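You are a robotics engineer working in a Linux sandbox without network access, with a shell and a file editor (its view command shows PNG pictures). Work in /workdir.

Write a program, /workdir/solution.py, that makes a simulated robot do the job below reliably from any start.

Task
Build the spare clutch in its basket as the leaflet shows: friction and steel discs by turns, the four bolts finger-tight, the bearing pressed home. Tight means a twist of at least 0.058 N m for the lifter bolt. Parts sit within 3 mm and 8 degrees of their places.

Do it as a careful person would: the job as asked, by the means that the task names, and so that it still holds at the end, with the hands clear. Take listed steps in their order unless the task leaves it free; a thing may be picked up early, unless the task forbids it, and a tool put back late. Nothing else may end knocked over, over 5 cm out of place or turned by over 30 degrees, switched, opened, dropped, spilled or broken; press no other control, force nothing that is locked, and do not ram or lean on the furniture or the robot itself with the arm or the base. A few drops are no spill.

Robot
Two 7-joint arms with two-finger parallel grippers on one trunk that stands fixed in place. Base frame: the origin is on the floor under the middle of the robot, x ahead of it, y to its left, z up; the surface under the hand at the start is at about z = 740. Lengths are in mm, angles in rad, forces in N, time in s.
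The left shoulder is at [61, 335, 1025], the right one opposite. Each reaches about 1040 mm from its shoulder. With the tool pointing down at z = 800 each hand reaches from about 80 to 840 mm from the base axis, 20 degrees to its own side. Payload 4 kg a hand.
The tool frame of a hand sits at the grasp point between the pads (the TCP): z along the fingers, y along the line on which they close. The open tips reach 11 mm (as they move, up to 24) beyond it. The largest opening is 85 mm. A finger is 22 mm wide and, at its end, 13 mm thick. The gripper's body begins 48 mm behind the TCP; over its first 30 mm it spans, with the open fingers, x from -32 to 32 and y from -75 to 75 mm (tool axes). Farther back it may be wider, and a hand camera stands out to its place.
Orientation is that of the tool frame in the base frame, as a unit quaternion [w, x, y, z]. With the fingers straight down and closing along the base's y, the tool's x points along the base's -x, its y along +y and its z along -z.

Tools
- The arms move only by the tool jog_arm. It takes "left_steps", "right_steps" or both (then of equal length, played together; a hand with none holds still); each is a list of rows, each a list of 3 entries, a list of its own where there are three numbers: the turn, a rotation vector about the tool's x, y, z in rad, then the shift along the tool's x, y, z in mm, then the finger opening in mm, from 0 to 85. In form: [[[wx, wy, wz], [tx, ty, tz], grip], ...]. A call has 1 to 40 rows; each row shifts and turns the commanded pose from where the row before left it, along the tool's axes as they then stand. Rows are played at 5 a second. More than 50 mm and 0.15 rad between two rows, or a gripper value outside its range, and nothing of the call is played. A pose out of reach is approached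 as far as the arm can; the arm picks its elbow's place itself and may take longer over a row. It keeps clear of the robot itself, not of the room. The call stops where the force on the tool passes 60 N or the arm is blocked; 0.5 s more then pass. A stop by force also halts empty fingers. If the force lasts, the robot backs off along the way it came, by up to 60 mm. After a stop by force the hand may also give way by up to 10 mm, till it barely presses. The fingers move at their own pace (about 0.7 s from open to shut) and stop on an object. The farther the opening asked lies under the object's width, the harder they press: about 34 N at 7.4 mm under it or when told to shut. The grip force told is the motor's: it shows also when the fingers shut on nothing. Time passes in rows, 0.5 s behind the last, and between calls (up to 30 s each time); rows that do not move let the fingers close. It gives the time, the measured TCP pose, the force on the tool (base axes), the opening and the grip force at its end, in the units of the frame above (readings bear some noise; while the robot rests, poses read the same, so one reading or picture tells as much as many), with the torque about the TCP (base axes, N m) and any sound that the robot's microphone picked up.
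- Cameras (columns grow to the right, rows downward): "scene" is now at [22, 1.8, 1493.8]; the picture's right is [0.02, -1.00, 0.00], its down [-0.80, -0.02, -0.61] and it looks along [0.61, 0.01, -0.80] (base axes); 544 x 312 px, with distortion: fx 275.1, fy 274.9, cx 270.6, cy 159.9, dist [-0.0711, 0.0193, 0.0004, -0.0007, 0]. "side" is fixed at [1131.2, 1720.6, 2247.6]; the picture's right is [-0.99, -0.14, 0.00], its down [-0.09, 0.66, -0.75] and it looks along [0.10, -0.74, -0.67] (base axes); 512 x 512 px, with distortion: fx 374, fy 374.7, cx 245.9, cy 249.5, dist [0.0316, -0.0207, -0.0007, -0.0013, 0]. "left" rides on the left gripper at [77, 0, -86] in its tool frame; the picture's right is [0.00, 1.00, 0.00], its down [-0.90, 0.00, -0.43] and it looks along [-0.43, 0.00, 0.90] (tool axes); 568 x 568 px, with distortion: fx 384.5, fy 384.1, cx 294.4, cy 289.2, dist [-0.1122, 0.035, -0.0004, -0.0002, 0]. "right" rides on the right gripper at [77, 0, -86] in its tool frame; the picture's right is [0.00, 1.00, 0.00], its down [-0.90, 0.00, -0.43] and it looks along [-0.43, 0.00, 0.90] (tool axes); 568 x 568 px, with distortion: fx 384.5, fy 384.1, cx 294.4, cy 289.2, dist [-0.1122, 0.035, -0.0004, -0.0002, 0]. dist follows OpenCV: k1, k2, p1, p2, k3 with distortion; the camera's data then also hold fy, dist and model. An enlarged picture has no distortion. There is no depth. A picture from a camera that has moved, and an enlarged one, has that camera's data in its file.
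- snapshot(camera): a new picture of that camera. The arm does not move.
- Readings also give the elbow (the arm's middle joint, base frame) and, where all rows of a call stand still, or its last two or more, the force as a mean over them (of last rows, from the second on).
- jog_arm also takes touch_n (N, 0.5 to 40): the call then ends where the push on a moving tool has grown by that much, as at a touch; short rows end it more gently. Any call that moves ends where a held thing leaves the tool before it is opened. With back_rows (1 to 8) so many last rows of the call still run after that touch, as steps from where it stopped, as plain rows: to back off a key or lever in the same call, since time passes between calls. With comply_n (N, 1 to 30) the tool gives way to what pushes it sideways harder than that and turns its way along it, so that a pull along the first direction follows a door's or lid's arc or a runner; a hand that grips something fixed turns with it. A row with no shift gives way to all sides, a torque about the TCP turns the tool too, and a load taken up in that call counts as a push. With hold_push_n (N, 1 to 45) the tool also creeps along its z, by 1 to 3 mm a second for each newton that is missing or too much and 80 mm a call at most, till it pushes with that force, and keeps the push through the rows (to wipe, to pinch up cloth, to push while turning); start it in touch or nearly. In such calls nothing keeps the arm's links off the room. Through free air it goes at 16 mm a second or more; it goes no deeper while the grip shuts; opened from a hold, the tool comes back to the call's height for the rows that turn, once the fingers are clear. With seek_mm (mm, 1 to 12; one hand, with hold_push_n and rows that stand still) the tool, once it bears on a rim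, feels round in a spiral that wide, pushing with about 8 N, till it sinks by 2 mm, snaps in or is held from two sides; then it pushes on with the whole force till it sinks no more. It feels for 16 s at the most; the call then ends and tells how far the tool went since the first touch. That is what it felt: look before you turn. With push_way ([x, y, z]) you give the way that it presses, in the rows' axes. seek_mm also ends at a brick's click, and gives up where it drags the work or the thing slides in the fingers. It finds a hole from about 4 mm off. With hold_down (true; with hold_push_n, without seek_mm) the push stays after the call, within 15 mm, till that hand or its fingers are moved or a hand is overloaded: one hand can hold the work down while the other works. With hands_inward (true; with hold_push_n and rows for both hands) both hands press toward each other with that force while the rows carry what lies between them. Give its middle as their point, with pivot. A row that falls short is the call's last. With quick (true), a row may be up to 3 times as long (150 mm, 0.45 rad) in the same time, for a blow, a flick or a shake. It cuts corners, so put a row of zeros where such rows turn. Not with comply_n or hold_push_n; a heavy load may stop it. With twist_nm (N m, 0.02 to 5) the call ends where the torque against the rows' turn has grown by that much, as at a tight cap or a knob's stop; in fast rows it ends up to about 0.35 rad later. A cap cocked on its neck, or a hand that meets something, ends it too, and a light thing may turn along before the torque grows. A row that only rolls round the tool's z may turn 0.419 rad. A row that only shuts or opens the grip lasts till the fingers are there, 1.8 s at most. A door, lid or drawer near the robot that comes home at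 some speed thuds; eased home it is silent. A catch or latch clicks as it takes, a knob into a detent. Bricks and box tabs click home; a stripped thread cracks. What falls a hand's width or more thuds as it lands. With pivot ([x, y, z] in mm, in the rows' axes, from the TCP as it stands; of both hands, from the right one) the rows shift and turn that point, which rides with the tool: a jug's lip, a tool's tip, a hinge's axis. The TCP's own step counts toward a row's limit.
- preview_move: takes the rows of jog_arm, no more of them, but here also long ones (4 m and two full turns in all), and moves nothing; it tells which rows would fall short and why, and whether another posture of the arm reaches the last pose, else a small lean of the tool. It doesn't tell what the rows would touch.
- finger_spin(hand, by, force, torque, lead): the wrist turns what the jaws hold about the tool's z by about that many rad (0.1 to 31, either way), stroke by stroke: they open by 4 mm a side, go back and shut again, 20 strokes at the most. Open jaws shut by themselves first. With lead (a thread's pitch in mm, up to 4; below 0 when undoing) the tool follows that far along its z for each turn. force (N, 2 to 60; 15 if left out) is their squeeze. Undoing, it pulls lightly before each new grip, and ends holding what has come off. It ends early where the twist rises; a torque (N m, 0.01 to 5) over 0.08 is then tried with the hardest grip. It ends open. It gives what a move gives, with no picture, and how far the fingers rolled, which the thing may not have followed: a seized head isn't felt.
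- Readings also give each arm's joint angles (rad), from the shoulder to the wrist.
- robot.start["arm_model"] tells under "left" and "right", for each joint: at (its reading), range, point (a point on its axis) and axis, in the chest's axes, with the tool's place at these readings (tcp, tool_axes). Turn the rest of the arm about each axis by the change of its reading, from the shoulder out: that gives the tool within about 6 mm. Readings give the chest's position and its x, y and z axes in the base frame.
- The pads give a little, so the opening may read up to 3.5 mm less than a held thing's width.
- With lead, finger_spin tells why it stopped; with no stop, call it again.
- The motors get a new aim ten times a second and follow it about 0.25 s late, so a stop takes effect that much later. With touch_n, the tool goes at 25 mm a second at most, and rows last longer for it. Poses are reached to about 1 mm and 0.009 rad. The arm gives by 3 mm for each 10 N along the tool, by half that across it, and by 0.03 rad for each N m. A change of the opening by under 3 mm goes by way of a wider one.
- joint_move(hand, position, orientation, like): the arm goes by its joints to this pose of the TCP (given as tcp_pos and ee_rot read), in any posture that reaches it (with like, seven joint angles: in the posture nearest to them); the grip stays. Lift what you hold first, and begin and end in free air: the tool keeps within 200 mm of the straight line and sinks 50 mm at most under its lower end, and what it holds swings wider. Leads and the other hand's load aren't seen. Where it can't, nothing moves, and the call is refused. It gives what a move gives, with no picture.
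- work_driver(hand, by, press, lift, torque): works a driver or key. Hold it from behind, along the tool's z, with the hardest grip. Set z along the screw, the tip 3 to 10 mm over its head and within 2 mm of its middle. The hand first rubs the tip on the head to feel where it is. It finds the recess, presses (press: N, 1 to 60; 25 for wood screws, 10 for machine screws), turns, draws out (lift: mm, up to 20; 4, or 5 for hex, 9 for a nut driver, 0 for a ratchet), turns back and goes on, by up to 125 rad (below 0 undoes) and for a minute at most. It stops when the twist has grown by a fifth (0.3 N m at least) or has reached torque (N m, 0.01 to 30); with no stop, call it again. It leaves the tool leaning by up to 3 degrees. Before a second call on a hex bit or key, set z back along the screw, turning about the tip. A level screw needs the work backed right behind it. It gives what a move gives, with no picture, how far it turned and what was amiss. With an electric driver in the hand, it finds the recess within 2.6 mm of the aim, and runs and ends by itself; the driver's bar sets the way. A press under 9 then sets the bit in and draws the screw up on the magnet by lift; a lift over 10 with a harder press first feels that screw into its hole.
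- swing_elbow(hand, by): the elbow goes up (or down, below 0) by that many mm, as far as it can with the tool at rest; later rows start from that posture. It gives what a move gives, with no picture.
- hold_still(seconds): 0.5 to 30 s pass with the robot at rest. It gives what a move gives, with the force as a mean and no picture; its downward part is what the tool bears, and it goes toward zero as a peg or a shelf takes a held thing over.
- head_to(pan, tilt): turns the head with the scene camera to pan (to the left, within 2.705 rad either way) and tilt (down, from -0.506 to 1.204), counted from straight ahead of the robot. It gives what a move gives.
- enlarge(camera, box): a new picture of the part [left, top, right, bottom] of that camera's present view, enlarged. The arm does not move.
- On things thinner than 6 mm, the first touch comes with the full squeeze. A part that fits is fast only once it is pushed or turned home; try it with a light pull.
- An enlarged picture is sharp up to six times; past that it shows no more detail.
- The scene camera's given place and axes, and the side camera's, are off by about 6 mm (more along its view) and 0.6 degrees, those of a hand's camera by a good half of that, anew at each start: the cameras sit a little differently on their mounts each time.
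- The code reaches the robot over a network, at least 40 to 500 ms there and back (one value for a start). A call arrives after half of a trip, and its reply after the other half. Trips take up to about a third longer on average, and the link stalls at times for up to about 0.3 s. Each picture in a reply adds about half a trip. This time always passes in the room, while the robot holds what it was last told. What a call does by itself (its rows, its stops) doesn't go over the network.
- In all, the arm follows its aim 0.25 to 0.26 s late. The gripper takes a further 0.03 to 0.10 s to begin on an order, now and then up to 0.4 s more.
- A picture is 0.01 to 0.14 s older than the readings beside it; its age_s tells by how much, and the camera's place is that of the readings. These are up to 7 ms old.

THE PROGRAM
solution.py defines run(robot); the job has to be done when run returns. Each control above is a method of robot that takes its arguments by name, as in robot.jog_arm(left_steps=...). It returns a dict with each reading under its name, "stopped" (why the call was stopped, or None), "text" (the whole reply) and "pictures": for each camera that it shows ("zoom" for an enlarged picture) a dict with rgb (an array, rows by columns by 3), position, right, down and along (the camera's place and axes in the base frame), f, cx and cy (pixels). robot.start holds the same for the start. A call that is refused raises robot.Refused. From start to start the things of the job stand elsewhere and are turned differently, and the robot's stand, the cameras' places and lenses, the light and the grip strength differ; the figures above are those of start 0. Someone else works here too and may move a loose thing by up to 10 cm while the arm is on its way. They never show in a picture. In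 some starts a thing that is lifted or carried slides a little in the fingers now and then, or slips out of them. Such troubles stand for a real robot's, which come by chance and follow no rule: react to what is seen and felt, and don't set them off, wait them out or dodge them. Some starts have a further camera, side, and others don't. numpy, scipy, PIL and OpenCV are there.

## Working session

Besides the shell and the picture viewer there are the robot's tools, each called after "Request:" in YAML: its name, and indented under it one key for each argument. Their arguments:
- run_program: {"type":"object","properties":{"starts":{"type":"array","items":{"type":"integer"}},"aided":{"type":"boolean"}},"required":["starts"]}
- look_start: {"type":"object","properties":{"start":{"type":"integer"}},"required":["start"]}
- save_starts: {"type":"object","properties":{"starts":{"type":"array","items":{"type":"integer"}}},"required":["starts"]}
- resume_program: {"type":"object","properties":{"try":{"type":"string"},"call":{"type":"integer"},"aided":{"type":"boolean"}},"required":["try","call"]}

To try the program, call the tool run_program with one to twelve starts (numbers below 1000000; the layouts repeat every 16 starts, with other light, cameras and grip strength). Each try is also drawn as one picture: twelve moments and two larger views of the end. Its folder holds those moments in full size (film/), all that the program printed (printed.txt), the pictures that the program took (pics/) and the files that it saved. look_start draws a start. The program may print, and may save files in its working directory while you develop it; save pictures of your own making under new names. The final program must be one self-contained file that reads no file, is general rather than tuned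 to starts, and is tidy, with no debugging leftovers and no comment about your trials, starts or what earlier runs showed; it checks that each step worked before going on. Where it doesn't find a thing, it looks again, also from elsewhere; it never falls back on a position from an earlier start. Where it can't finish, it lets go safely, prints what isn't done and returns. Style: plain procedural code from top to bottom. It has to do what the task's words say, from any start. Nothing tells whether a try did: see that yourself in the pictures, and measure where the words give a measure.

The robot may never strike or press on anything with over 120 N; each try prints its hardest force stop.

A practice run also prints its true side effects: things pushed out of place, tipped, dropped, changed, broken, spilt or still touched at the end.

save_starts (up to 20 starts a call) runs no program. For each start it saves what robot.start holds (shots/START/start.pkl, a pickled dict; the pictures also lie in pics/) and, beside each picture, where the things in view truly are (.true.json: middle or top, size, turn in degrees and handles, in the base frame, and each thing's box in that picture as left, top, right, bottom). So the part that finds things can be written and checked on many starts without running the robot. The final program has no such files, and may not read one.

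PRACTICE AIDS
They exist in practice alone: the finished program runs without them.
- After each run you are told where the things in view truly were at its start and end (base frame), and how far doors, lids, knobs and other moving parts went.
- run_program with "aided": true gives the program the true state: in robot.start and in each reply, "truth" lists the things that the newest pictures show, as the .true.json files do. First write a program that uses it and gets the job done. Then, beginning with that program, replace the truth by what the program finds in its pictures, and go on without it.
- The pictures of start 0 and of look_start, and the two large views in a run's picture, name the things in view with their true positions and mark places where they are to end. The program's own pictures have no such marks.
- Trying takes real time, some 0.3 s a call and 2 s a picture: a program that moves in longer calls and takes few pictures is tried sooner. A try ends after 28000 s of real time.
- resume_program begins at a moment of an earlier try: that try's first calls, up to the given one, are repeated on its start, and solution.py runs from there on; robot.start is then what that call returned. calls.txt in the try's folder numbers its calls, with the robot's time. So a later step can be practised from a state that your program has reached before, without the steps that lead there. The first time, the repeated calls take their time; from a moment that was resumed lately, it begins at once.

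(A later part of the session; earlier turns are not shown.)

Request:
run_program:
  starts: [70,86,102,72,88,74,64,65,66,67,76,78]
  aided: true

```text
start 70: the program ran to its end; ended at 1167 s after 458 calls; force stops 0; side effects: none; picture: runs/023_start70/film.png
truly, at the start (base frame, mm): four-post plate middle [572.0, -211.0, 760.0], turned 72.0 degrees; friction disc middle [735.0, 290.0, 753.0], turned -68.0 degrees; plain steel disc middle [564.0, 301.0, 753.0], turned -88.0 degrees; friction disc middle [735.0, 145.0, 753.0], turned -62.0 degrees; plain steel disc middle [536.0, 119.0, 748.0], turned -90.0 degrees; friction disc middle [735.0, 0.0, 753.0], turned -56.0 degrees; clutch centre middle [739.0, -179.0, 752.0], turned -111.0 degrees; lifter plate middle [695.0, -301.0, 744.0], turned -146.0 degrees; clutch spring middle [556.0, -518.0, 756.0], turned -115.0 degrees; clutch spring middle [476.0, -109.0, 756.0], turned 9.0 degrees; clutch spring middle [684.0, -462.0, 756.0], turned -70.0 degrees; clutch spring middle [567.0, -334.0, 756.0], turned -152.0 degrees; lifter bolt middle [510.0, -369.0, 751.0], turned -64.0 degrees; lifter bolt middle [618.0, -316.0, 751.0], turned 7.0 degrees; lifter bolt middle [684.0, -366.0, 751.0], turned 22.0 degrees; lifter bolt middle [705.0, -326.0, 750.0], turned -77.0 degrees
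truly, at the end (base frame, mm): four-post plate middle [585.0, -31.0, 798.0], turned 89.0 degrees; friction disc middle [735.0, 290.0, 753.0], turned -68.0 degrees; plain steel disc middle [564.0, 301.0, 753.0], turned -88.0 degrees; friction disc middle [735.0, 145.0, 753.0], turned -62.0 degrees; plain steel disc middle [536.0, 119.0, 748.0], turned -90.0 degrees; friction disc middle [736.0, 3.0, 753.0], turned -55.0 degrees; clutch centre middle [585.0, -31.0, 795.0], turned -91.0 degrees; lifter plate middle [585.0, -30.0, 819.0], turned 179.0 degrees; clutch spring middle [603.0, -49.0, 803.0], turned -73.0 degrees; clutch spring middle [567.0, -11.0, 803.0], turned -46.0 degrees; clutch spring middle [565.0, -49.0, 803.0], turned -55.0 degrees; clutch spring middle [605.0, -12.0, 803.0], turned -140.0 degrees; lifter bolt middle [565.0, -49.0, 828.0], turned -61.0 degrees; lifter bolt middle [604.0, -12.0, 828.0], turned 60.0 degrees; lifter bolt middle [604.0, -50.0, 828.0], turned 0.0 degrees; lifter bolt middle [566.0, -11.0, 827.0], turned -16.0 degrees
266 Trying again: dropped by the harness.
611 Trying again: the right arm was stopped on its way (stopped (right hand): the held thing left the tool; the commanded pose is now the measured one).
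732 Trying again: dropped by the harness.
819 Trying again: dropped by the harness.
943 Trying again: dropped by the harness.
1162 The clutch is built.

start 86: the program ran to its end; ended at 1275 s after 420 calls; force stops 0; side effects: none; picture: runs/023_start86/film.png
truly, at the start (base frame, mm): four-post plate middle [572.0, -211.0, 760.0], turned 72.0 degrees; friction disc middle [735.0, 290.0, 753.0], turned -68.0 degrees; plain steel disc middle [564.0, 301.0, 753.0], turned -88.0 degrees; friction disc middle [735.0, 145.0, 753.0], turned -62.0 degrees; plain steel disc middle [536.0, 119.0, 748.0], turned -90.0 degrees; friction disc middle [735.0, 0.0, 753.0], turned -56.0 degrees; clutch centre middle [739.0, -179.0, 752.0], turned -111.0 degrees; lifter plate middle [695.0, -301.0, 744.0], turned -146.0 degrees; clutch spring middle [556.0, -518.0, 756.0], turned -115.0 degrees; clutch spring middle [476.0, -109.0, 756.0], turned 9.0 degrees; clutch spring middle [684.0, -462.0, 756.0], turned -70.0 degrees; clutch spring middle [567.0, -334.0, 756.0], turned -152.0 degrees; lifter bolt middle [510.0, -369.0, 751.0], turned -64.0 degrees; lifter bolt middle [618.0, -316.0, 751.0], turned 7.0 degrees; lifter bolt middle [684.0, -366.0, 751.0], turned 22.0 degrees; lifter bolt middle [705.0, -326.0, 750.0], turned -77.0 degrees
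truly, at the end (base frame, mm): four-post plate middle [584.0, -30.0, 798.0], turned 61.0 degrees; friction disc middle [735.0, 290.0, 753.0], turned -68.0 degrees; plain steel disc middle [564.0, 301.0, 753.0], turned -88.0 degrees; friction disc middle [735.0, 145.0, 753.0], turned -62.0 degrees; plain steel disc middle [536.0, 119.0, 748.0], turned -90.0 degrees; friction disc middle [735.0, 0.0, 753.0], turned -56.0 degrees; clutch centre middle [585.0, -30.0, 795.0], turned -119.0 degrees; lifter plate middle [584.0, -29.0, 819.0], turned -119.0 degrees; clutch spring middle [592.0, -56.0, 803.0], turned -101.0 degrees; clutch spring middle [611.0, -23.0, 803.0], turned -52.0 degrees; clutch spring middle [559.0, -38.0, 803.0], turned -103.0 degrees; clutch spring middle [577.0, -4.0, 803.0], turned -152.0 degrees; lifter bolt middle [592.0, -56.0, 828.0], turned -92.0 degrees; lifter bolt middle [577.0, -4.0, 827.0], turned -21.0 degrees; lifter bolt middle [558.0, -37.0, 828.0], turned 44.0 degrees; lifter bolt middle [610.0, -23.0, 821.0], turned -37.0 degrees
420 Trying again: dropped by the harness.
774 Trying again: the fingers hold 0 mm instead of 10 mm.
825 Trying again: dropped by the harness.
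869 Trying again: the fingers hold 0 mm instead of 10 mm.
1270 Stopped: a bolt does not come tight. Not done: bolts tight, bearing pressed home.

start 102: the program ran to its end; ended at 939 s after 414 calls; force stops 0; side effects: none; picture: runs/023_start102/film.png
truly, at the start (base frame, mm): four-post plate middle [572.0, -211.0, 760.0], turned 72.0 degrees; friction disc middle [735.0, 290.0, 753.0], turned -68.0 degrees; plain steel disc middle [564.0, 301.0, 753.0], turned -88.0 degrees; friction disc middle [735.0, 145.0, 753.0], turned -62.0 degrees; plain steel disc middle [536.0, 119.0, 748.0], turned -90.0 degrees; friction disc middle [735.0, 0.0, 753.0], turned -56.0 degrees; clutch centre middle [739.0, -179.0, 752.0], turned -111.0 degrees; lifter plate middle [695.0, -301.0, 744.0], turned -146.0 degrees; clutch spring middle [556.0, -518.0, 756.0], turned -115.0 degrees; clutch spring middle [476.0, -109.0, 756.0], turned 9.0 degrees; clutch spring middle [684.0, -462.0, 756.0], turned -70.0 degrees; clutch spring middle [567.0, -334.0, 756.0], turned -152.0 degrees; lifter bolt middle [510.0, -369.0, 751.0], turned -64.0 degrees; lifter bolt middle [618.0, -316.0, 751.0], turned 7.0 degrees; lifter bolt middle [684.0, -366.0, 751.0], turned 22.0 degrees; lifter bolt middle [705.0, -326.0, 750.0], turned -77.0 degrees
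truly, at the end (base frame, mm): four-post plate middle [585.0, -31.0, 798.0], turned 87.0 degrees; friction disc middle [735.0, 290.0, 753.0], turned -68.0 degrees; plain steel disc middle [564.0, 301.0, 753.0], turned -88.0 degrees; friction disc middle [735.0, 145.0, 753.0], turned -62.0 degrees; plain steel disc middle [536.0, 119.0, 748.0], turned -90.0 degrees; friction disc middle [735.0, 0.0, 753.0], turned -56.0 degrees; clutch centre middle [585.0, -31.0, 795.0], turned -93.0 degrees; lifter plate middle [585.0, -31.0, 819.0], turned -93.0 degrees; clutch spring middle [604.0, -50.0, 803.0], turned -74.0 degrees; clutch spring middle [605.0, -12.0, 803.0], turned 65.0 degrees; clutch spring middle [566.0, -49.0, 803.0], turned -26.0 degrees; clutch spring middle [567.0, -10.0, 803.0], turned -85.0 degrees; lifter bolt middle [565.0, -49.0, 828.0], turned -4.0 degrees; lifter bolt middle [603.0, -51.0, 828.0], turned 18.0 degrees; lifter bolt middle [567.0, -10.0, 827.0], turned 87.0 degrees; lifter bolt middle [605.0, -12.0, 828.0], turned -46.0 degrees
237 Trying again: the spring is not where it was.
593 Trying again: dropped by the harness.
666 Trying again: dropped by the harness.
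741 Trying again: dropped by the harness.
816 Trying again: dropped by the harness.
935 The clutch is built.

start 72: the program ran to its end; ended at 876 s after 326 calls; force stops 0; side effects: cl spring2 on the floor; picture: runs/023_start72/film.png
truly, at the start (base frame, mm): four-post plate middle [586.0, -110.0, 760.0], turned -101.0 degrees; friction disc middle [772.0, 393.0, 753.0], turned -68.0 degrees; plain steel disc middle [619.0, 436.0, 749.0], turned -91.0 degrees; friction disc middle [785.0, 245.0, 753.0], turned -62.0 degrees; plain steel disc middle [617.0, 253.0, 753.0], turned -92.0 degrees; friction disc middle [785.0, 100.0, 753.0], turned -56.0 degrees; clutch centre middle [720.0, -85.0, 752.0], turned -85.0 degrees; lifter plate middle [922.0, -230.0, 744.0], turned -77.0 degrees; clutch spring middle [748.0, -346.0, 756.0], turned -151.0 degrees; clutch spring middle [644.0, -420.0, 756.0], turned -59.0 degrees; clutch spring middle [531.0, 49.0, 756.0], turned 141.0 degrees; clutch spring middle [697.0, -222.0, 756.0], turned -148.0 degrees; lifter bolt middle [607.0, -225.0, 751.0], turned 0.0 degrees; lifter bolt middle [751.0, -216.0, 751.0], turned 155.0 degrees; lifter bolt middle [539.0, -275.0, 751.0], turned 17.0 degrees; lifter bolt middle [627.0, -376.0, 751.0], turned 67.0 degrees
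truly, at the end (base frame, mm): four-post plate middle [635.0, 70.0, 798.0], turned 179.0 degrees; friction disc middle [772.0, 393.0, 753.0], turned -68.0 degrees; plain steel disc middle [619.0, 436.0, 749.0], turned -91.0 degrees; friction disc middle [785.0, 245.0, 753.0], turned -62.0 degrees; plain steel disc middle [617.0, 253.0, 753.0], turned -92.0 degrees; friction disc middle [785.0, 100.0, 753.0], turned -56.0 degrees; clutch centre middle [635.0, 70.0, 795.0], turned -91.0 degrees; lifter plate middle [922.0, -230.0, 744.0], turned -77.0 degrees; clutch spring middle [615.0, 51.0, 803.0], turned 30.0 degrees; clutch spring middle [66.0, -282.0, 9.0], turned -71.0 degrees; clutch spring middle [654.0, 89.0, 803.0], turned 48.0 degrees; clutch spring middle [616.0, 89.0, 803.0], turned -76.0 degrees; lifter bolt middle [751.0, -216.0, 751.0], turned 155.0 degrees; orange ball bearing middle [768.0, -264.0, 744.0], turned -125.0 degrees
212 Trying again: the fingers hold 0 mm instead of 26 mm.
399 Trying again: dropped by the harness.
443 Trying again: the right arm was stopped on its way (stopped (right hand): the held thing left the tool; the commanded pose is now the measured one).
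854 Stopped: no spring is to be seen. Not done: springs set, lifter plate set, bolts set, bolts tight, bearing pressed home.

start 88: the program ran to its end; ended at 787 s after 320 calls; force stops 0; side effects: none; picture: runs/023_start88/film.png
truly, at the start (base frame, mm): four-post plate middle [586.0, -110.0, 760.0], turned -101.0 degrees; friction disc middle [772.0, 394.0, 753.0], turned -68.0 degrees; plain steel disc middle [619.0, 436.0, 749.0], turned -91.0 degrees; friction disc middle [785.0, 245.0, 753.0], turned -62.0 degrees; plain steel disc middle [617.0, 253.0, 753.0], turned -92.0 degrees; friction disc middle [785.0, 100.0, 753.0], turned -56.0 degrees; clutch centre middle [720.0, -85.0, 752.0], turned -85.0 degrees; lifter plate middle [922.0, -230.0, 744.0], turned -77.0 degrees; clutch spring middle [748.0, -345.0, 756.0], turned -151.0 degrees; clutch spring middle [644.0, -420.0, 756.0], turned -59.0 degrees; clutch spring middle [531.0, 49.0, 756.0], turned 141.0 degrees; clutch spring middle [697.0, -222.0, 756.0], turned -148.0 degrees; lifter bolt middle [607.0, -225.0, 751.0], turned 0.0 degrees; lifter bolt middle [751.0, -216.0, 751.0], turned 155.0 degrees; lifter bolt middle [539.0, -275.0, 751.0], turned 17.0 degrees; lifter bolt middle [627.0, -376.0, 751.0], turned 67.0 degrees
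truly, at the end (base frame, mm): four-post plate middle [635.0, 71.0, 798.0], turned -90.0 degrees; friction disc middle [772.0, 394.0, 753.0], turned -68.0 degrees; plain steel disc middle [619.0, 436.0, 749.0], turned -91.0 degrees; friction disc middle [785.0, 245.0, 753.0], turned -62.0 degrees; plain steel disc middle [617.0, 253.0, 753.0], turned -92.0 degrees; friction disc middle [785.0, 100.0, 753.0], turned -56.0 degrees; clutch centre middle [635.0, 70.0, 795.0], turned -90.0 degrees; lifter plate middle [635.0, 70.0, 819.0], turned 0.0 degrees; clutch spring middle [616.0, 51.0, 803.0], turned 133.0 degrees; clutch spring middle [654.0, 51.0, 803.0], turned 77.0 degrees; clutch spring middle [655.0, 90.0, 803.0], turned 138.0 degrees; clutch spring middle [616.0, 90.0, 803.0], turned -76.0 degrees; lifter bolt middle [616.0, 90.0, 828.0], turned -91.0 degrees; lifter bolt middle [539.0, -275.0, 751.0], turned 17.0 degrees; orange ball bearing middle [768.0, -264.0, 744.0], turned -125.0 degrees; clutch leaflet middle [974.0, 70.0, 873.0], turned -90.0 degrees
207 Trying again: the clutch centre is not where it was.
382 Trying again: dropped by the harness.
652 Trying again: dropped by the harness.
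727 Trying again: dropped by the harness.
787 Going elsewhere: there is no clear way for the right arm.
787 Stopped: the right hand cannot be brought there. Not done: bolts set, bolts tight, bearing pressed home.
787 The hand is not back at rest: the right hand cannot be brought there.

start 74: the program ran to its end; ended at 1207 s after 443 calls; force stops 0; side effects: none; picture: runs/023_start74/film.png
truly, at the start (base frame, mm): four-post plate middle [353.0, -110.0, 760.0], turned -87.0 degrees; friction disc middle [497.0, 422.0, 751.0], turned -63.0 degrees; plain steel disc middle [285.0, 403.0, 753.0], turned -86.0 degrees; friction disc middle [485.0, 245.0, 753.0], turned -62.0 degrees; plain steel disc middle [313.0, 219.0, 753.0], turned -89.0 degrees; friction disc middle [485.0, 100.0, 753.0], turned -56.0 degrees; clutch centre middle [488.0, -103.0, 752.0], turned -1.0 degrees; lifter plate middle [636.0, -212.0, 744.0], turned 146.0 degrees; clutch spring middle [250.0, -227.0, 756.0], turned -98.0 degrees; clutch spring middle [570.0, -251.0, 756.0], turned 9.0 degrees; clutch spring middle [287.0, -370.0, 756.0], turned 127.0 degrees; clutch spring middle [235.0, 94.0, 756.0], turned 152.0 degrees; lifter bolt middle [351.0, -292.0, 751.0], turned 124.0 degrees; lifter bolt middle [259.0, -174.0, 751.0], turned -116.0 degrees; lifter bolt middle [359.0, -241.0, 751.0], turned -139.0 degrees; lifter bolt middle [315.0, -221.0, 751.0], turned 48.0 degrees
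truly, at the end (base frame, mm): four-post plate middle [335.0, 70.0, 798.0], turned -96.0 degrees; friction disc middle [497.0, 422.0, 751.0], turned -63.0 degrees; plain steel disc middle [285.0, 403.0, 753.0], turned -86.0 degrees; friction disc middle [485.0, 245.0, 753.0], turned -62.0 degrees; plain steel disc middle [313.0, 219.0, 753.0], turned -89.0 degrees; friction disc middle [485.0, 100.0, 753.0], turned -56.0 degrees; clutch centre middle [335.0, 70.0, 795.0], turned -6.0 degrees; lifter plate middle [334.0, 69.0, 819.0], turned 174.0 degrees; clutch spring middle [314.0, 52.0, 803.0], turned 1.0 degrees; clutch spring middle [317.0, 90.0, 803.0], turned 82.0 degrees; clutch spring middle [355.0, 87.0, 803.0], turned 122.0 degrees; lifter bolt middle [314.0, 53.0, 828.0], turned -171.0 degrees; lifter bolt middle [356.0, 87.0, 828.0], turned -48.0 degrees; lifter bolt middle [318.0, 91.0, 828.0], turned -67.0 degrees; lifter bolt middle [351.0, 49.0, 827.0], turned -81.0 degrees; orange ball bearing middle [334.0, 69.0, 822.0], turned -70.0 degrees
341 Trying again: dropped by the harness.
612 Trying again: dropped by the harness.
730 Trying again: the right arm was stopped on its way (stopped (right hand): the arm was blocked (upper arm on something outside); the commanded pose is now the measured one).
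852 Trying again: there is no clear way for the right arm.
966 Trying again: the right arm was stopped on its way (stopped (right hand): the arm was blocked (upper arm on something outside); the commanded pose is now the measured one).
1203 The clutch is built.

start 64: the program ran to its end; ended at 2998 s after 810 calls; force stops 0; side effects: none; picture: runs/023_start64/film.png
truly, at the start (base frame, mm): four-post plate middle [485.0, -167.0, 760.0], turned -17.0 degrees; friction disc middle [685.0, 340.0, 753.0], turned -68.0 degrees; plain steel disc middle [509.0, 388.0, 749.0], turned -80.0 degrees; friction disc middle [685.0, 195.0, 753.0], turned -62.0 degrees; plain steel disc middle [506.0, 178.0, 753.0], turned -91.0 degrees; friction disc middle [685.0, 50.0, 753.0], turned -56.0 degrees; clutch centre middle [643.0, -123.0, 752.0], turned 21.0 degrees; lifter plate middle [786.0, -278.0, 744.0], turned -130.0 degrees; clutch spring middle [492.0, -268.0, 756.0], turned -57.0 degrees; clutch spring middle [682.0, -256.0, 756.0], turned 116.0 degrees; clutch spring middle [434.0, -307.0, 756.0], turned 55.0 degrees; clutch spring middle [707.0, -407.0, 756.0], turned 109.0 degrees; lifter bolt middle [424.0, -397.0, 751.0], turned 94.0 degrees; lifter bolt middle [506.0, -428.0, 751.0], turned 153.0 degrees; lifter bolt middle [640.0, -391.0, 751.0], turned 147.0 degrees; lifter bolt middle [582.0, -275.0, 751.0], turned 125.0 degrees
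truly, at the end (base frame, mm): four-post plate middle [473.0, -226.0, 760.0], turned 129.0 degrees; friction disc middle [685.0, 340.0, 753.0], turned -68.0 degrees; plain steel disc middle [509.0, 388.0, 749.0], turned -80.0 degrees; friction disc middle [685.0, 195.0, 753.0], turned -62.0 degrees; plain steel disc middle [506.0, 178.0, 753.0], turned -91.0 degrees; friction disc middle [685.0, 50.0, 753.0], turned -56.0 degrees; clutch centre middle [473.0, -226.0, 757.0], turned 129.0 degrees; lifter plate middle [475.0, -228.0, 781.0], turned 79.0 degrees; clutch spring middle [446.0, -224.0, 765.0], turned 67.0 degrees; clutch spring middle [470.0, -254.0, 765.0], turned -114.0 degrees; clutch spring middle [501.0, -229.0, 765.0], turned -105.0 degrees; clutch spring middle [476.0, -200.0, 765.0], turned -116.0 degrees; lifter bolt middle [514.0, 40.0, 789.0], turned 96.0 degrees; lifter bolt middle [508.0, -300.0, 746.0], turned -179.0 degrees; lifter bolt middle [446.0, -223.0, 789.0], turned -46.0 degrees; lifter bolt middle [470.0, -253.0, 790.0], turned 152.0 degrees
576 Trying again: dropped by the harness.
822 Trying again: dropped by the harness.
1134 Trying again: the bolt does not go into its seat.
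1188 Trying again: the fingers have met something.
1216 Trying again: the bolt is not where it was.
2982 Stopped: the bolt could not be put in. Not done: bolts set, bolts tight, bearing pressed home.

start 65: the program ran to its end; ended at 793 s after 308 calls; force stops 0; side effects: cl spring2 on the floor; picture: runs/023_start65/film.png
truly, at the start (base frame, mm): four-post plate middle [561.0, -162.0, 760.0], turned -104.0 degrees; friction disc middle [749.0, 392.0, 753.0], turned -68.0 degrees; plain steel disc middle [567.0, 373.0, 753.0], turned -91.0 degrees; friction disc middle [735.0, 245.0, 753.0], turned -62.0 degrees; plain steel disc middle [565.0, 250.0, 753.0], turned -90.0 degrees; friction disc middle [735.0, 100.0, 753.0], turned -56.0 degrees; clutch centre middle [713.0, -61.0, 752.0], turned 170.0 degrees; lifter plate middle [743.0, -257.0, 744.0], turned 119.0 degrees; clutch spring middle [873.0, -366.0, 756.0], turned 41.0 degrees; clutch spring middle [473.0, -41.0, 756.0], turned -124.0 degrees; clutch spring middle [699.0, -376.0, 756.0], turned -153.0 degrees; clutch spring middle [524.0, -364.0, 756.0], turned -82.0 degrees; lifter bolt middle [557.0, -458.0, 751.0], turned 62.0 degrees; lifter bolt middle [651.0, -379.0, 751.0], turned 42.0 degrees; lifter bolt middle [724.0, -165.0, 751.0], turned 8.0 degrees; lifter bolt middle [648.0, -158.0, 751.0], turned -150.0 degrees
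truly, at the end (base frame, mm): four-post plate middle [585.0, 69.0, 798.0], turned -90.0 degrees; friction disc middle [749.0, 392.0, 753.0], turned -68.0 degrees; plain steel disc middle [567.0, 373.0, 753.0], turned -91.0 degrees; friction disc middle [735.0, 245.0, 753.0], turned -62.0 degrees; plain steel disc middle [565.0, 250.0, 753.0], turned -90.0 degrees; friction disc middle [735.0, 100.0, 753.0], turned -56.0 degrees; clutch centre middle [585.0, 69.0, 795.0], turned 180.0 degrees; lifter plate middle [743.0, -257.0, 744.0], turned 119.0 degrees; clutch spring middle [566.0, 50.0, 803.0], turned 98.0 degrees; clutch spring middle [346.0, -327.0, 9.0], turned 21.0 degrees; clutch spring middle [567.0, 88.0, 803.0], turned -122.0 degrees; clutch spring middle [604.0, 89.0, 803.0], turned -101.0 degrees; lifter bolt middle [724.0, -165.0, 751.0], turned 8.0 degrees; lifter bolt middle [648.0, -158.0, 751.0], turned -150.0 degrees
248 Trying again: the spring is not where it was.
285 Trying again: dropped by the harness.
367 Trying again: dropped by the harness.
771 Stopped: no spring is to be seen. Not done: springs set, lifter plate set, bolts set, bolts tight, bearing pressed home.

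start 66: the program ran to its end; ended at 791 s after 311 calls; force stops 0; side effects: cl spring3 on the floor; picture: runs/023_start66/film.png
truly, at the start (base frame, mm): four-post plate middle [432.0, -104.0, 760.0], turned -82.0 degrees; friction disc middle [585.0, 390.0, 753.0], turned -68.0 degrees; plain steel disc middle [417.0, 386.0, 753.0], turned -96.0 degrees; friction disc middle [585.0, 245.0, 753.0], turned -62.0 degrees; plain steel disc middle [416.0, 251.0, 753.0], turned -89.0 degrees; friction disc middle [585.0, 100.0, 753.0], turned -56.0 degrees; clutch centre middle [575.0, -96.0, 752.0], turned -108.0 degrees; lifter plate middle [506.0, -428.0, 744.0], turned 48.0 degrees; clutch spring middle [510.0, -192.0, 756.0], turned 86.0 degrees; clutch spring middle [379.0, -250.0, 756.0], turned 124.0 degrees; clutch spring middle [327.0, 1.0, 756.0], turned -59.0 degrees; clutch spring middle [634.0, -267.0, 756.0], turned 81.0 degrees; lifter bolt middle [319.0, -176.0, 751.0], turned 85.0 degrees; lifter bolt middle [376.0, -291.0, 751.0], turned -175.0 degrees; lifter bolt middle [460.0, -211.0, 751.0], turned 1.0 degrees; lifter bolt middle [547.0, -189.0, 751.0], turned -154.0 degrees
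truly, at the end (base frame, mm): four-post plate middle [435.0, 70.0, 798.0], turned -90.0 degrees; friction disc middle [585.0, 390.0, 753.0], turned -68.0 degrees; plain steel disc middle [417.0, 386.0, 753.0], turned -96.0 degrees; friction disc middle [585.0, 245.0, 753.0], turned -62.0 degrees; plain steel disc middle [416.0, 251.0, 753.0], turned -89.0 degrees; friction disc middle [585.0, 100.0, 753.0], turned -56.0 degrees; clutch centre middle [435.0, 70.0, 795.0], turned -90.0 degrees; lifter plate middle [506.0, -428.0, 744.0], turned 48.0 degrees; clutch spring middle [453.0, 89.0, 803.0], turned 95.0 degrees; clutch spring middle [415.0, 90.0, 803.0], turned 172.0 degrees; clutch spring middle [454.0, -48.0, 9.0], turned 160.0 degrees; clutch spring middle [416.0, 51.0, 803.0], turned 157.0 degrees; lifter bolt middle [319.0, -176.0, 751.0], turned 85.0 degrees; lifter bolt middle [376.0, -291.0, 751.0], turned -175.0 degrees; lifter bolt middle [460.0, -211.0, 751.0], turned 1.0 degrees; lifter bolt middle [547.0, -189.0, 751.0], turned -154.0 degrees
268 Trying again: dropped by the harness.
396 Trying again: dropped by the harness.
772 Stopped: no spring is to be seen. Not done: springs set, lifter plate set, bolts set, bolts tight, bearing pressed home.

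start 67: the program ran to its end; ended at 1400 s after 549 calls; force stops 0; side effects: none; picture: runs/023_start67/film.png
truly, at the start (base frame, mm): four-post plate middle [445.0, -157.0, 760.0], turned -56.0 degrees; friction disc middle [635.0, 340.0, 753.0], turned -68.0 degrees; plain steel disc middle [491.0, 386.0, 747.0], turned -90.0 degrees; friction disc middle [635.0, 195.0, 753.0], turned -62.0 degrees; plain steel disc middle [474.0, 182.0, 753.0], turned -86.0 degrees; friction disc middle [635.0, 50.0, 753.0], turned -56.0 degrees; clutch centre middle [628.0, -113.0, 752.0], turned 86.0 degrees; lifter plate middle [743.0, -248.0, 744.0], turned -112.0 degrees; clutch spring middle [639.0, -370.0, 756.0], turned -140.0 degrees; clutch spring middle [765.0, -344.0, 756.0], turned 60.0 degrees; clutch spring middle [521.0, -308.0, 756.0], turned -38.0 degrees; clutch spring middle [509.0, -440.0, 756.0], turned 41.0 degrees; lifter bolt middle [460.0, -429.0, 751.0], turned -45.0 degrees; lifter bolt middle [387.0, -499.0, 751.0], turned -97.0 degrees; lifter bolt middle [560.0, -435.0, 751.0], turned 0.0 degrees; lifter bolt middle [636.0, -427.0, 751.0], turned -99.0 degrees
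truly, at the end (base frame, mm): four-post plate middle [485.0, 20.0, 798.0], turned -4.0 degrees; friction disc middle [635.0, 340.0, 753.0], turned -68.0 degrees; plain steel disc middle [491.0, 386.0, 747.0], turned -90.0 degrees; friction disc middle [635.0, 195.0, 753.0], turned -62.0 degrees; plain steel disc middle [474.0, 182.0, 753.0], turned -86.0 degrees; friction disc middle [635.0, 50.0, 753.0], turned -56.0 degrees; clutch centre middle [485.0, 20.0, 795.0], turned 86.0 degrees; lifter plate middle [484.0, 20.0, 819.0], turned -93.0 degrees; clutch spring middle [467.0, 40.0, 803.0], turned -178.0 degrees; clutch spring middle [502.0, 0.0, 803.0], turned 110.0 degrees; clutch spring middle [505.0, 37.0, 803.0], turned 34.0 degrees; clutch spring middle [464.0, 3.0, 803.0], turned 45.0 degrees; lifter bolt middle [505.0, 38.0, 827.0], turned -5.0 degrees; lifter bolt middle [464.0, 2.0, 828.0], turned -1.0 degrees; lifter bolt middle [467.0, 40.0, 828.0], turned -76.0 degrees; orange ball bearing middle [655.0, -300.0, 744.0], turned 177.0 degrees
268 Trying again: the fingers hold 0 mm instead of 18 mm.
357 Trying again: dropped by the harness.
487 Trying again: the right arm was stopped on its way (stopped (right hand): the held thing left the tool; the commanded pose is now the measured one).
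583 Trying again: the right hand was stopped as it rose (stopped in row 6 (right hand): the held thing left the tool; the commanded pose is now the measured one).
740 Trying again: dropped by the harness.
1381 Stopped: no bolt is to be seen. Not done: bolts set, bolts tight, bearing pressed home.

start 76: the program ran to its end; ended at 1376 s after 537 calls; force stops 0; side effects: none; picture: runs/023_start76/film.png
truly, at the start (base frame, mm): four-post plate middle [496.0, -165.0, 760.0], turned -99.0 degrees; friction disc middle [673.0, 335.0, 751.0], turned -68.0 degrees; plain steel disc middle [524.0, 272.0, 753.0], turned -89.0 degrees; friction disc middle [685.0, 145.0, 753.0], turned -62.0 degrees; plain steel disc middle [516.0, 136.0, 753.0], turned -90.0 degrees; friction disc middle [685.0, 0.0, 753.0], turned -56.0 degrees; clutch centre middle [662.0, -193.0, 752.0], turned -89.0 degrees; lifter plate middle [709.0, -437.0, 744.0], turned -144.0 degrees; clutch spring middle [520.0, -306.0, 756.0], turned 18.0 degrees; clutch spring middle [488.0, -459.0, 756.0], turned -171.0 degrees; clutch spring middle [758.0, -270.0, 756.0], turned -109.0 degrees; clutch spring middle [614.0, -502.0, 756.0], turned -149.0 degrees; lifter bolt middle [578.0, -243.0, 751.0], turned 174.0 degrees; lifter bolt middle [470.0, -272.0, 751.0], turned -164.0 degrees; lifter bolt middle [599.0, -366.0, 751.0], turned -171.0 degrees; lifter bolt middle [595.0, -415.0, 757.0], turned -90.0 degrees
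truly, at the end (base frame, mm): four-post plate middle [535.0, -30.0, 798.0], turned -88.0 degrees; friction disc middle [673.0, 335.0, 751.0], turned -68.0 degrees; plain steel disc middle [524.0, 272.0, 753.0], turned -89.0 degrees; friction disc middle [685.0, 145.0, 753.0], turned -62.0 degrees; plain steel disc middle [516.0, 136.0, 753.0], turned -90.0 degrees; friction disc middle [685.0, 0.0, 753.0], turned -56.0 degrees; clutch centre middle [535.0, -30.0, 795.0], turned -89.0 degrees; lifter plate middle [535.0, -31.0, 819.0], turned -89.0 degrees; clutch spring middle [552.0, -11.0, 803.0], turned 34.0 degrees; clutch spring middle [516.0, -50.0, 803.0], turned -153.0 degrees; clutch spring middle [514.0, -12.0, 803.0], turned -83.0 degrees; clutch spring middle [554.0, -49.0, 803.0], turned 70.0 degrees; lifter bolt middle [553.0, -11.0, 828.0], turned -150.0 degrees; lifter bolt middle [515.0, -12.0, 828.0], turned -89.0 degrees; lifter bolt middle [516.0, -50.0, 828.0], turned -12.0 degrees; orange ball bearing middle [714.0, -335.0, 744.0], turned -122.0 degrees
310 Trying again: dropped by the harness.
441 Trying again: dropped by the harness.
616 Trying again: dropped by the harness.
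695 Trying again: the right arm was stopped on its way (stopped (right hand): the held thing left the tool; the commanded pose is now the measured one).
817 Trying again: dropped by the harness.
1347 Stopped: no bolt is to be seen. Not done: bolts set, bolts tight, bearing pressed home.

start 78: the program ran to its end; ended at 1028 s after 374 calls; force stops 0; side effects: none; picture: runs/023_start78/film.png
truly, at the start (base frame, mm): four-post plate middle [524.0, -152.0, 760.0], turned -72.0 degrees; friction disc middle [685.0, 340.0, 753.0], turned -68.0 degrees; plain steel disc middle [523.0, 375.0, 752.0], turned -90.0 degrees; friction disc middle [685.0, 195.0, 753.0], turned -62.0 degrees; plain steel disc middle [517.0, 245.0, 753.0], turned -84.0 degrees; friction disc middle [685.0, 50.0, 753.0], turned -56.0 degrees; clutch centre middle [683.0, -117.0, 752.0], turned -100.0 degrees; lifter plate middle [725.0, -254.0, 744.0], turned 78.0 degrees; clutch spring middle [616.0, -253.0, 756.0], turned 40.0 degrees; clutch spring middle [594.0, -472.0, 756.0], turned 109.0 degrees; clutch spring middle [818.0, -360.0, 756.0], turned 144.0 degrees; clutch spring middle [531.0, -411.0, 756.0], turned 73.0 degrees; lifter bolt middle [505.0, -337.0, 751.0], turned -126.0 degrees; lifter bolt middle [537.0, -304.0, 751.0], turned -160.0 degrees; lifter bolt middle [555.0, -365.0, 757.0], turned -90.0 degrees; lifter bolt middle [741.0, -393.0, 751.0], turned 65.0 degrees
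truly, at the end (base frame, mm): four-post plate middle [535.0, 20.0, 798.0], turned -112.0 degrees; friction disc middle [685.0, 340.0, 753.0], turned -68.0 degrees; plain steel disc middle [523.0, 375.0, 752.0], turned -90.0 degrees; friction disc middle [685.0, 195.0, 753.0], turned -62.0 degrees; plain steel disc middle [517.0, 245.0, 753.0], turned -84.0 degrees; friction disc middle [685.0, 50.0, 753.0], turned -56.0 degrees; clutch centre middle [535.0, 20.0, 795.0], turned -114.0 degrees; lifter plate middle [534.0, 21.0, 819.0], turned 68.0 degrees; clutch spring middle [560.0, 31.0, 803.0], turned 24.0 degrees; clutch spring middle [545.0, -4.0, 803.0], turned 79.0 degrees; clutch spring middle [510.0, 10.0, 803.0], turned 172.0 degrees; clutch spring middle [525.0, 46.0, 803.0], turned 111.0 degrees; lifter bolt middle [524.0, 45.0, 828.0], turned -96.0 degrees; lifter bolt middle [560.0, 31.0, 821.0], turned -25.0 degrees; lifter bolt middle [510.0, 10.0, 828.0], turned -38.0 degrees; lifter bolt middle [545.0, -5.0, 827.0], turned 59.0 degrees
162 Trying again: the right hand was stopped as it rose (stopped in row 6 (right hand): the held thing left the tool; the commanded pose is now the measured one).
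287 Trying again: dropped by the harness.
506 Trying again: the right arm was stopped on its way (stopped (right hand): the held thing left the tool; the commanded pose is now the measured one).
1024 Stopped: a bolt does not come tight. Not done: bolts tight, bearing pressed home.
```

```bash
cd /workdir; ls; wc -l src/*; ls runs | tail -30
```

```text
__pycache__
out
pics
runs
shots
solution.py
src
start0
tools
   91 src/10_head.py
  102 src/20_shapes.py
  159 src/25_parts.py
  162 src/30_vision.py
  324 src/40_arm.py
  124 src/50_look.py
  273 src/55_find.py
  258 src/60_grasp.py
  190 src/70_job.py
 1683 total
019_start41
019_start42
019_start43
019_start44
019_start45
021_start40
022_start52
022_start53
022_start54
022_start55
022_start56
022_start57
022_start58
022_start59
022_start60
022_start61
022_start62
022_start63
023_start102
023_start64
023_start65
023_start66
023_start67
023_start70
023_start72
023_start74
023_start76
023_start78
023_start86
023_start88
```

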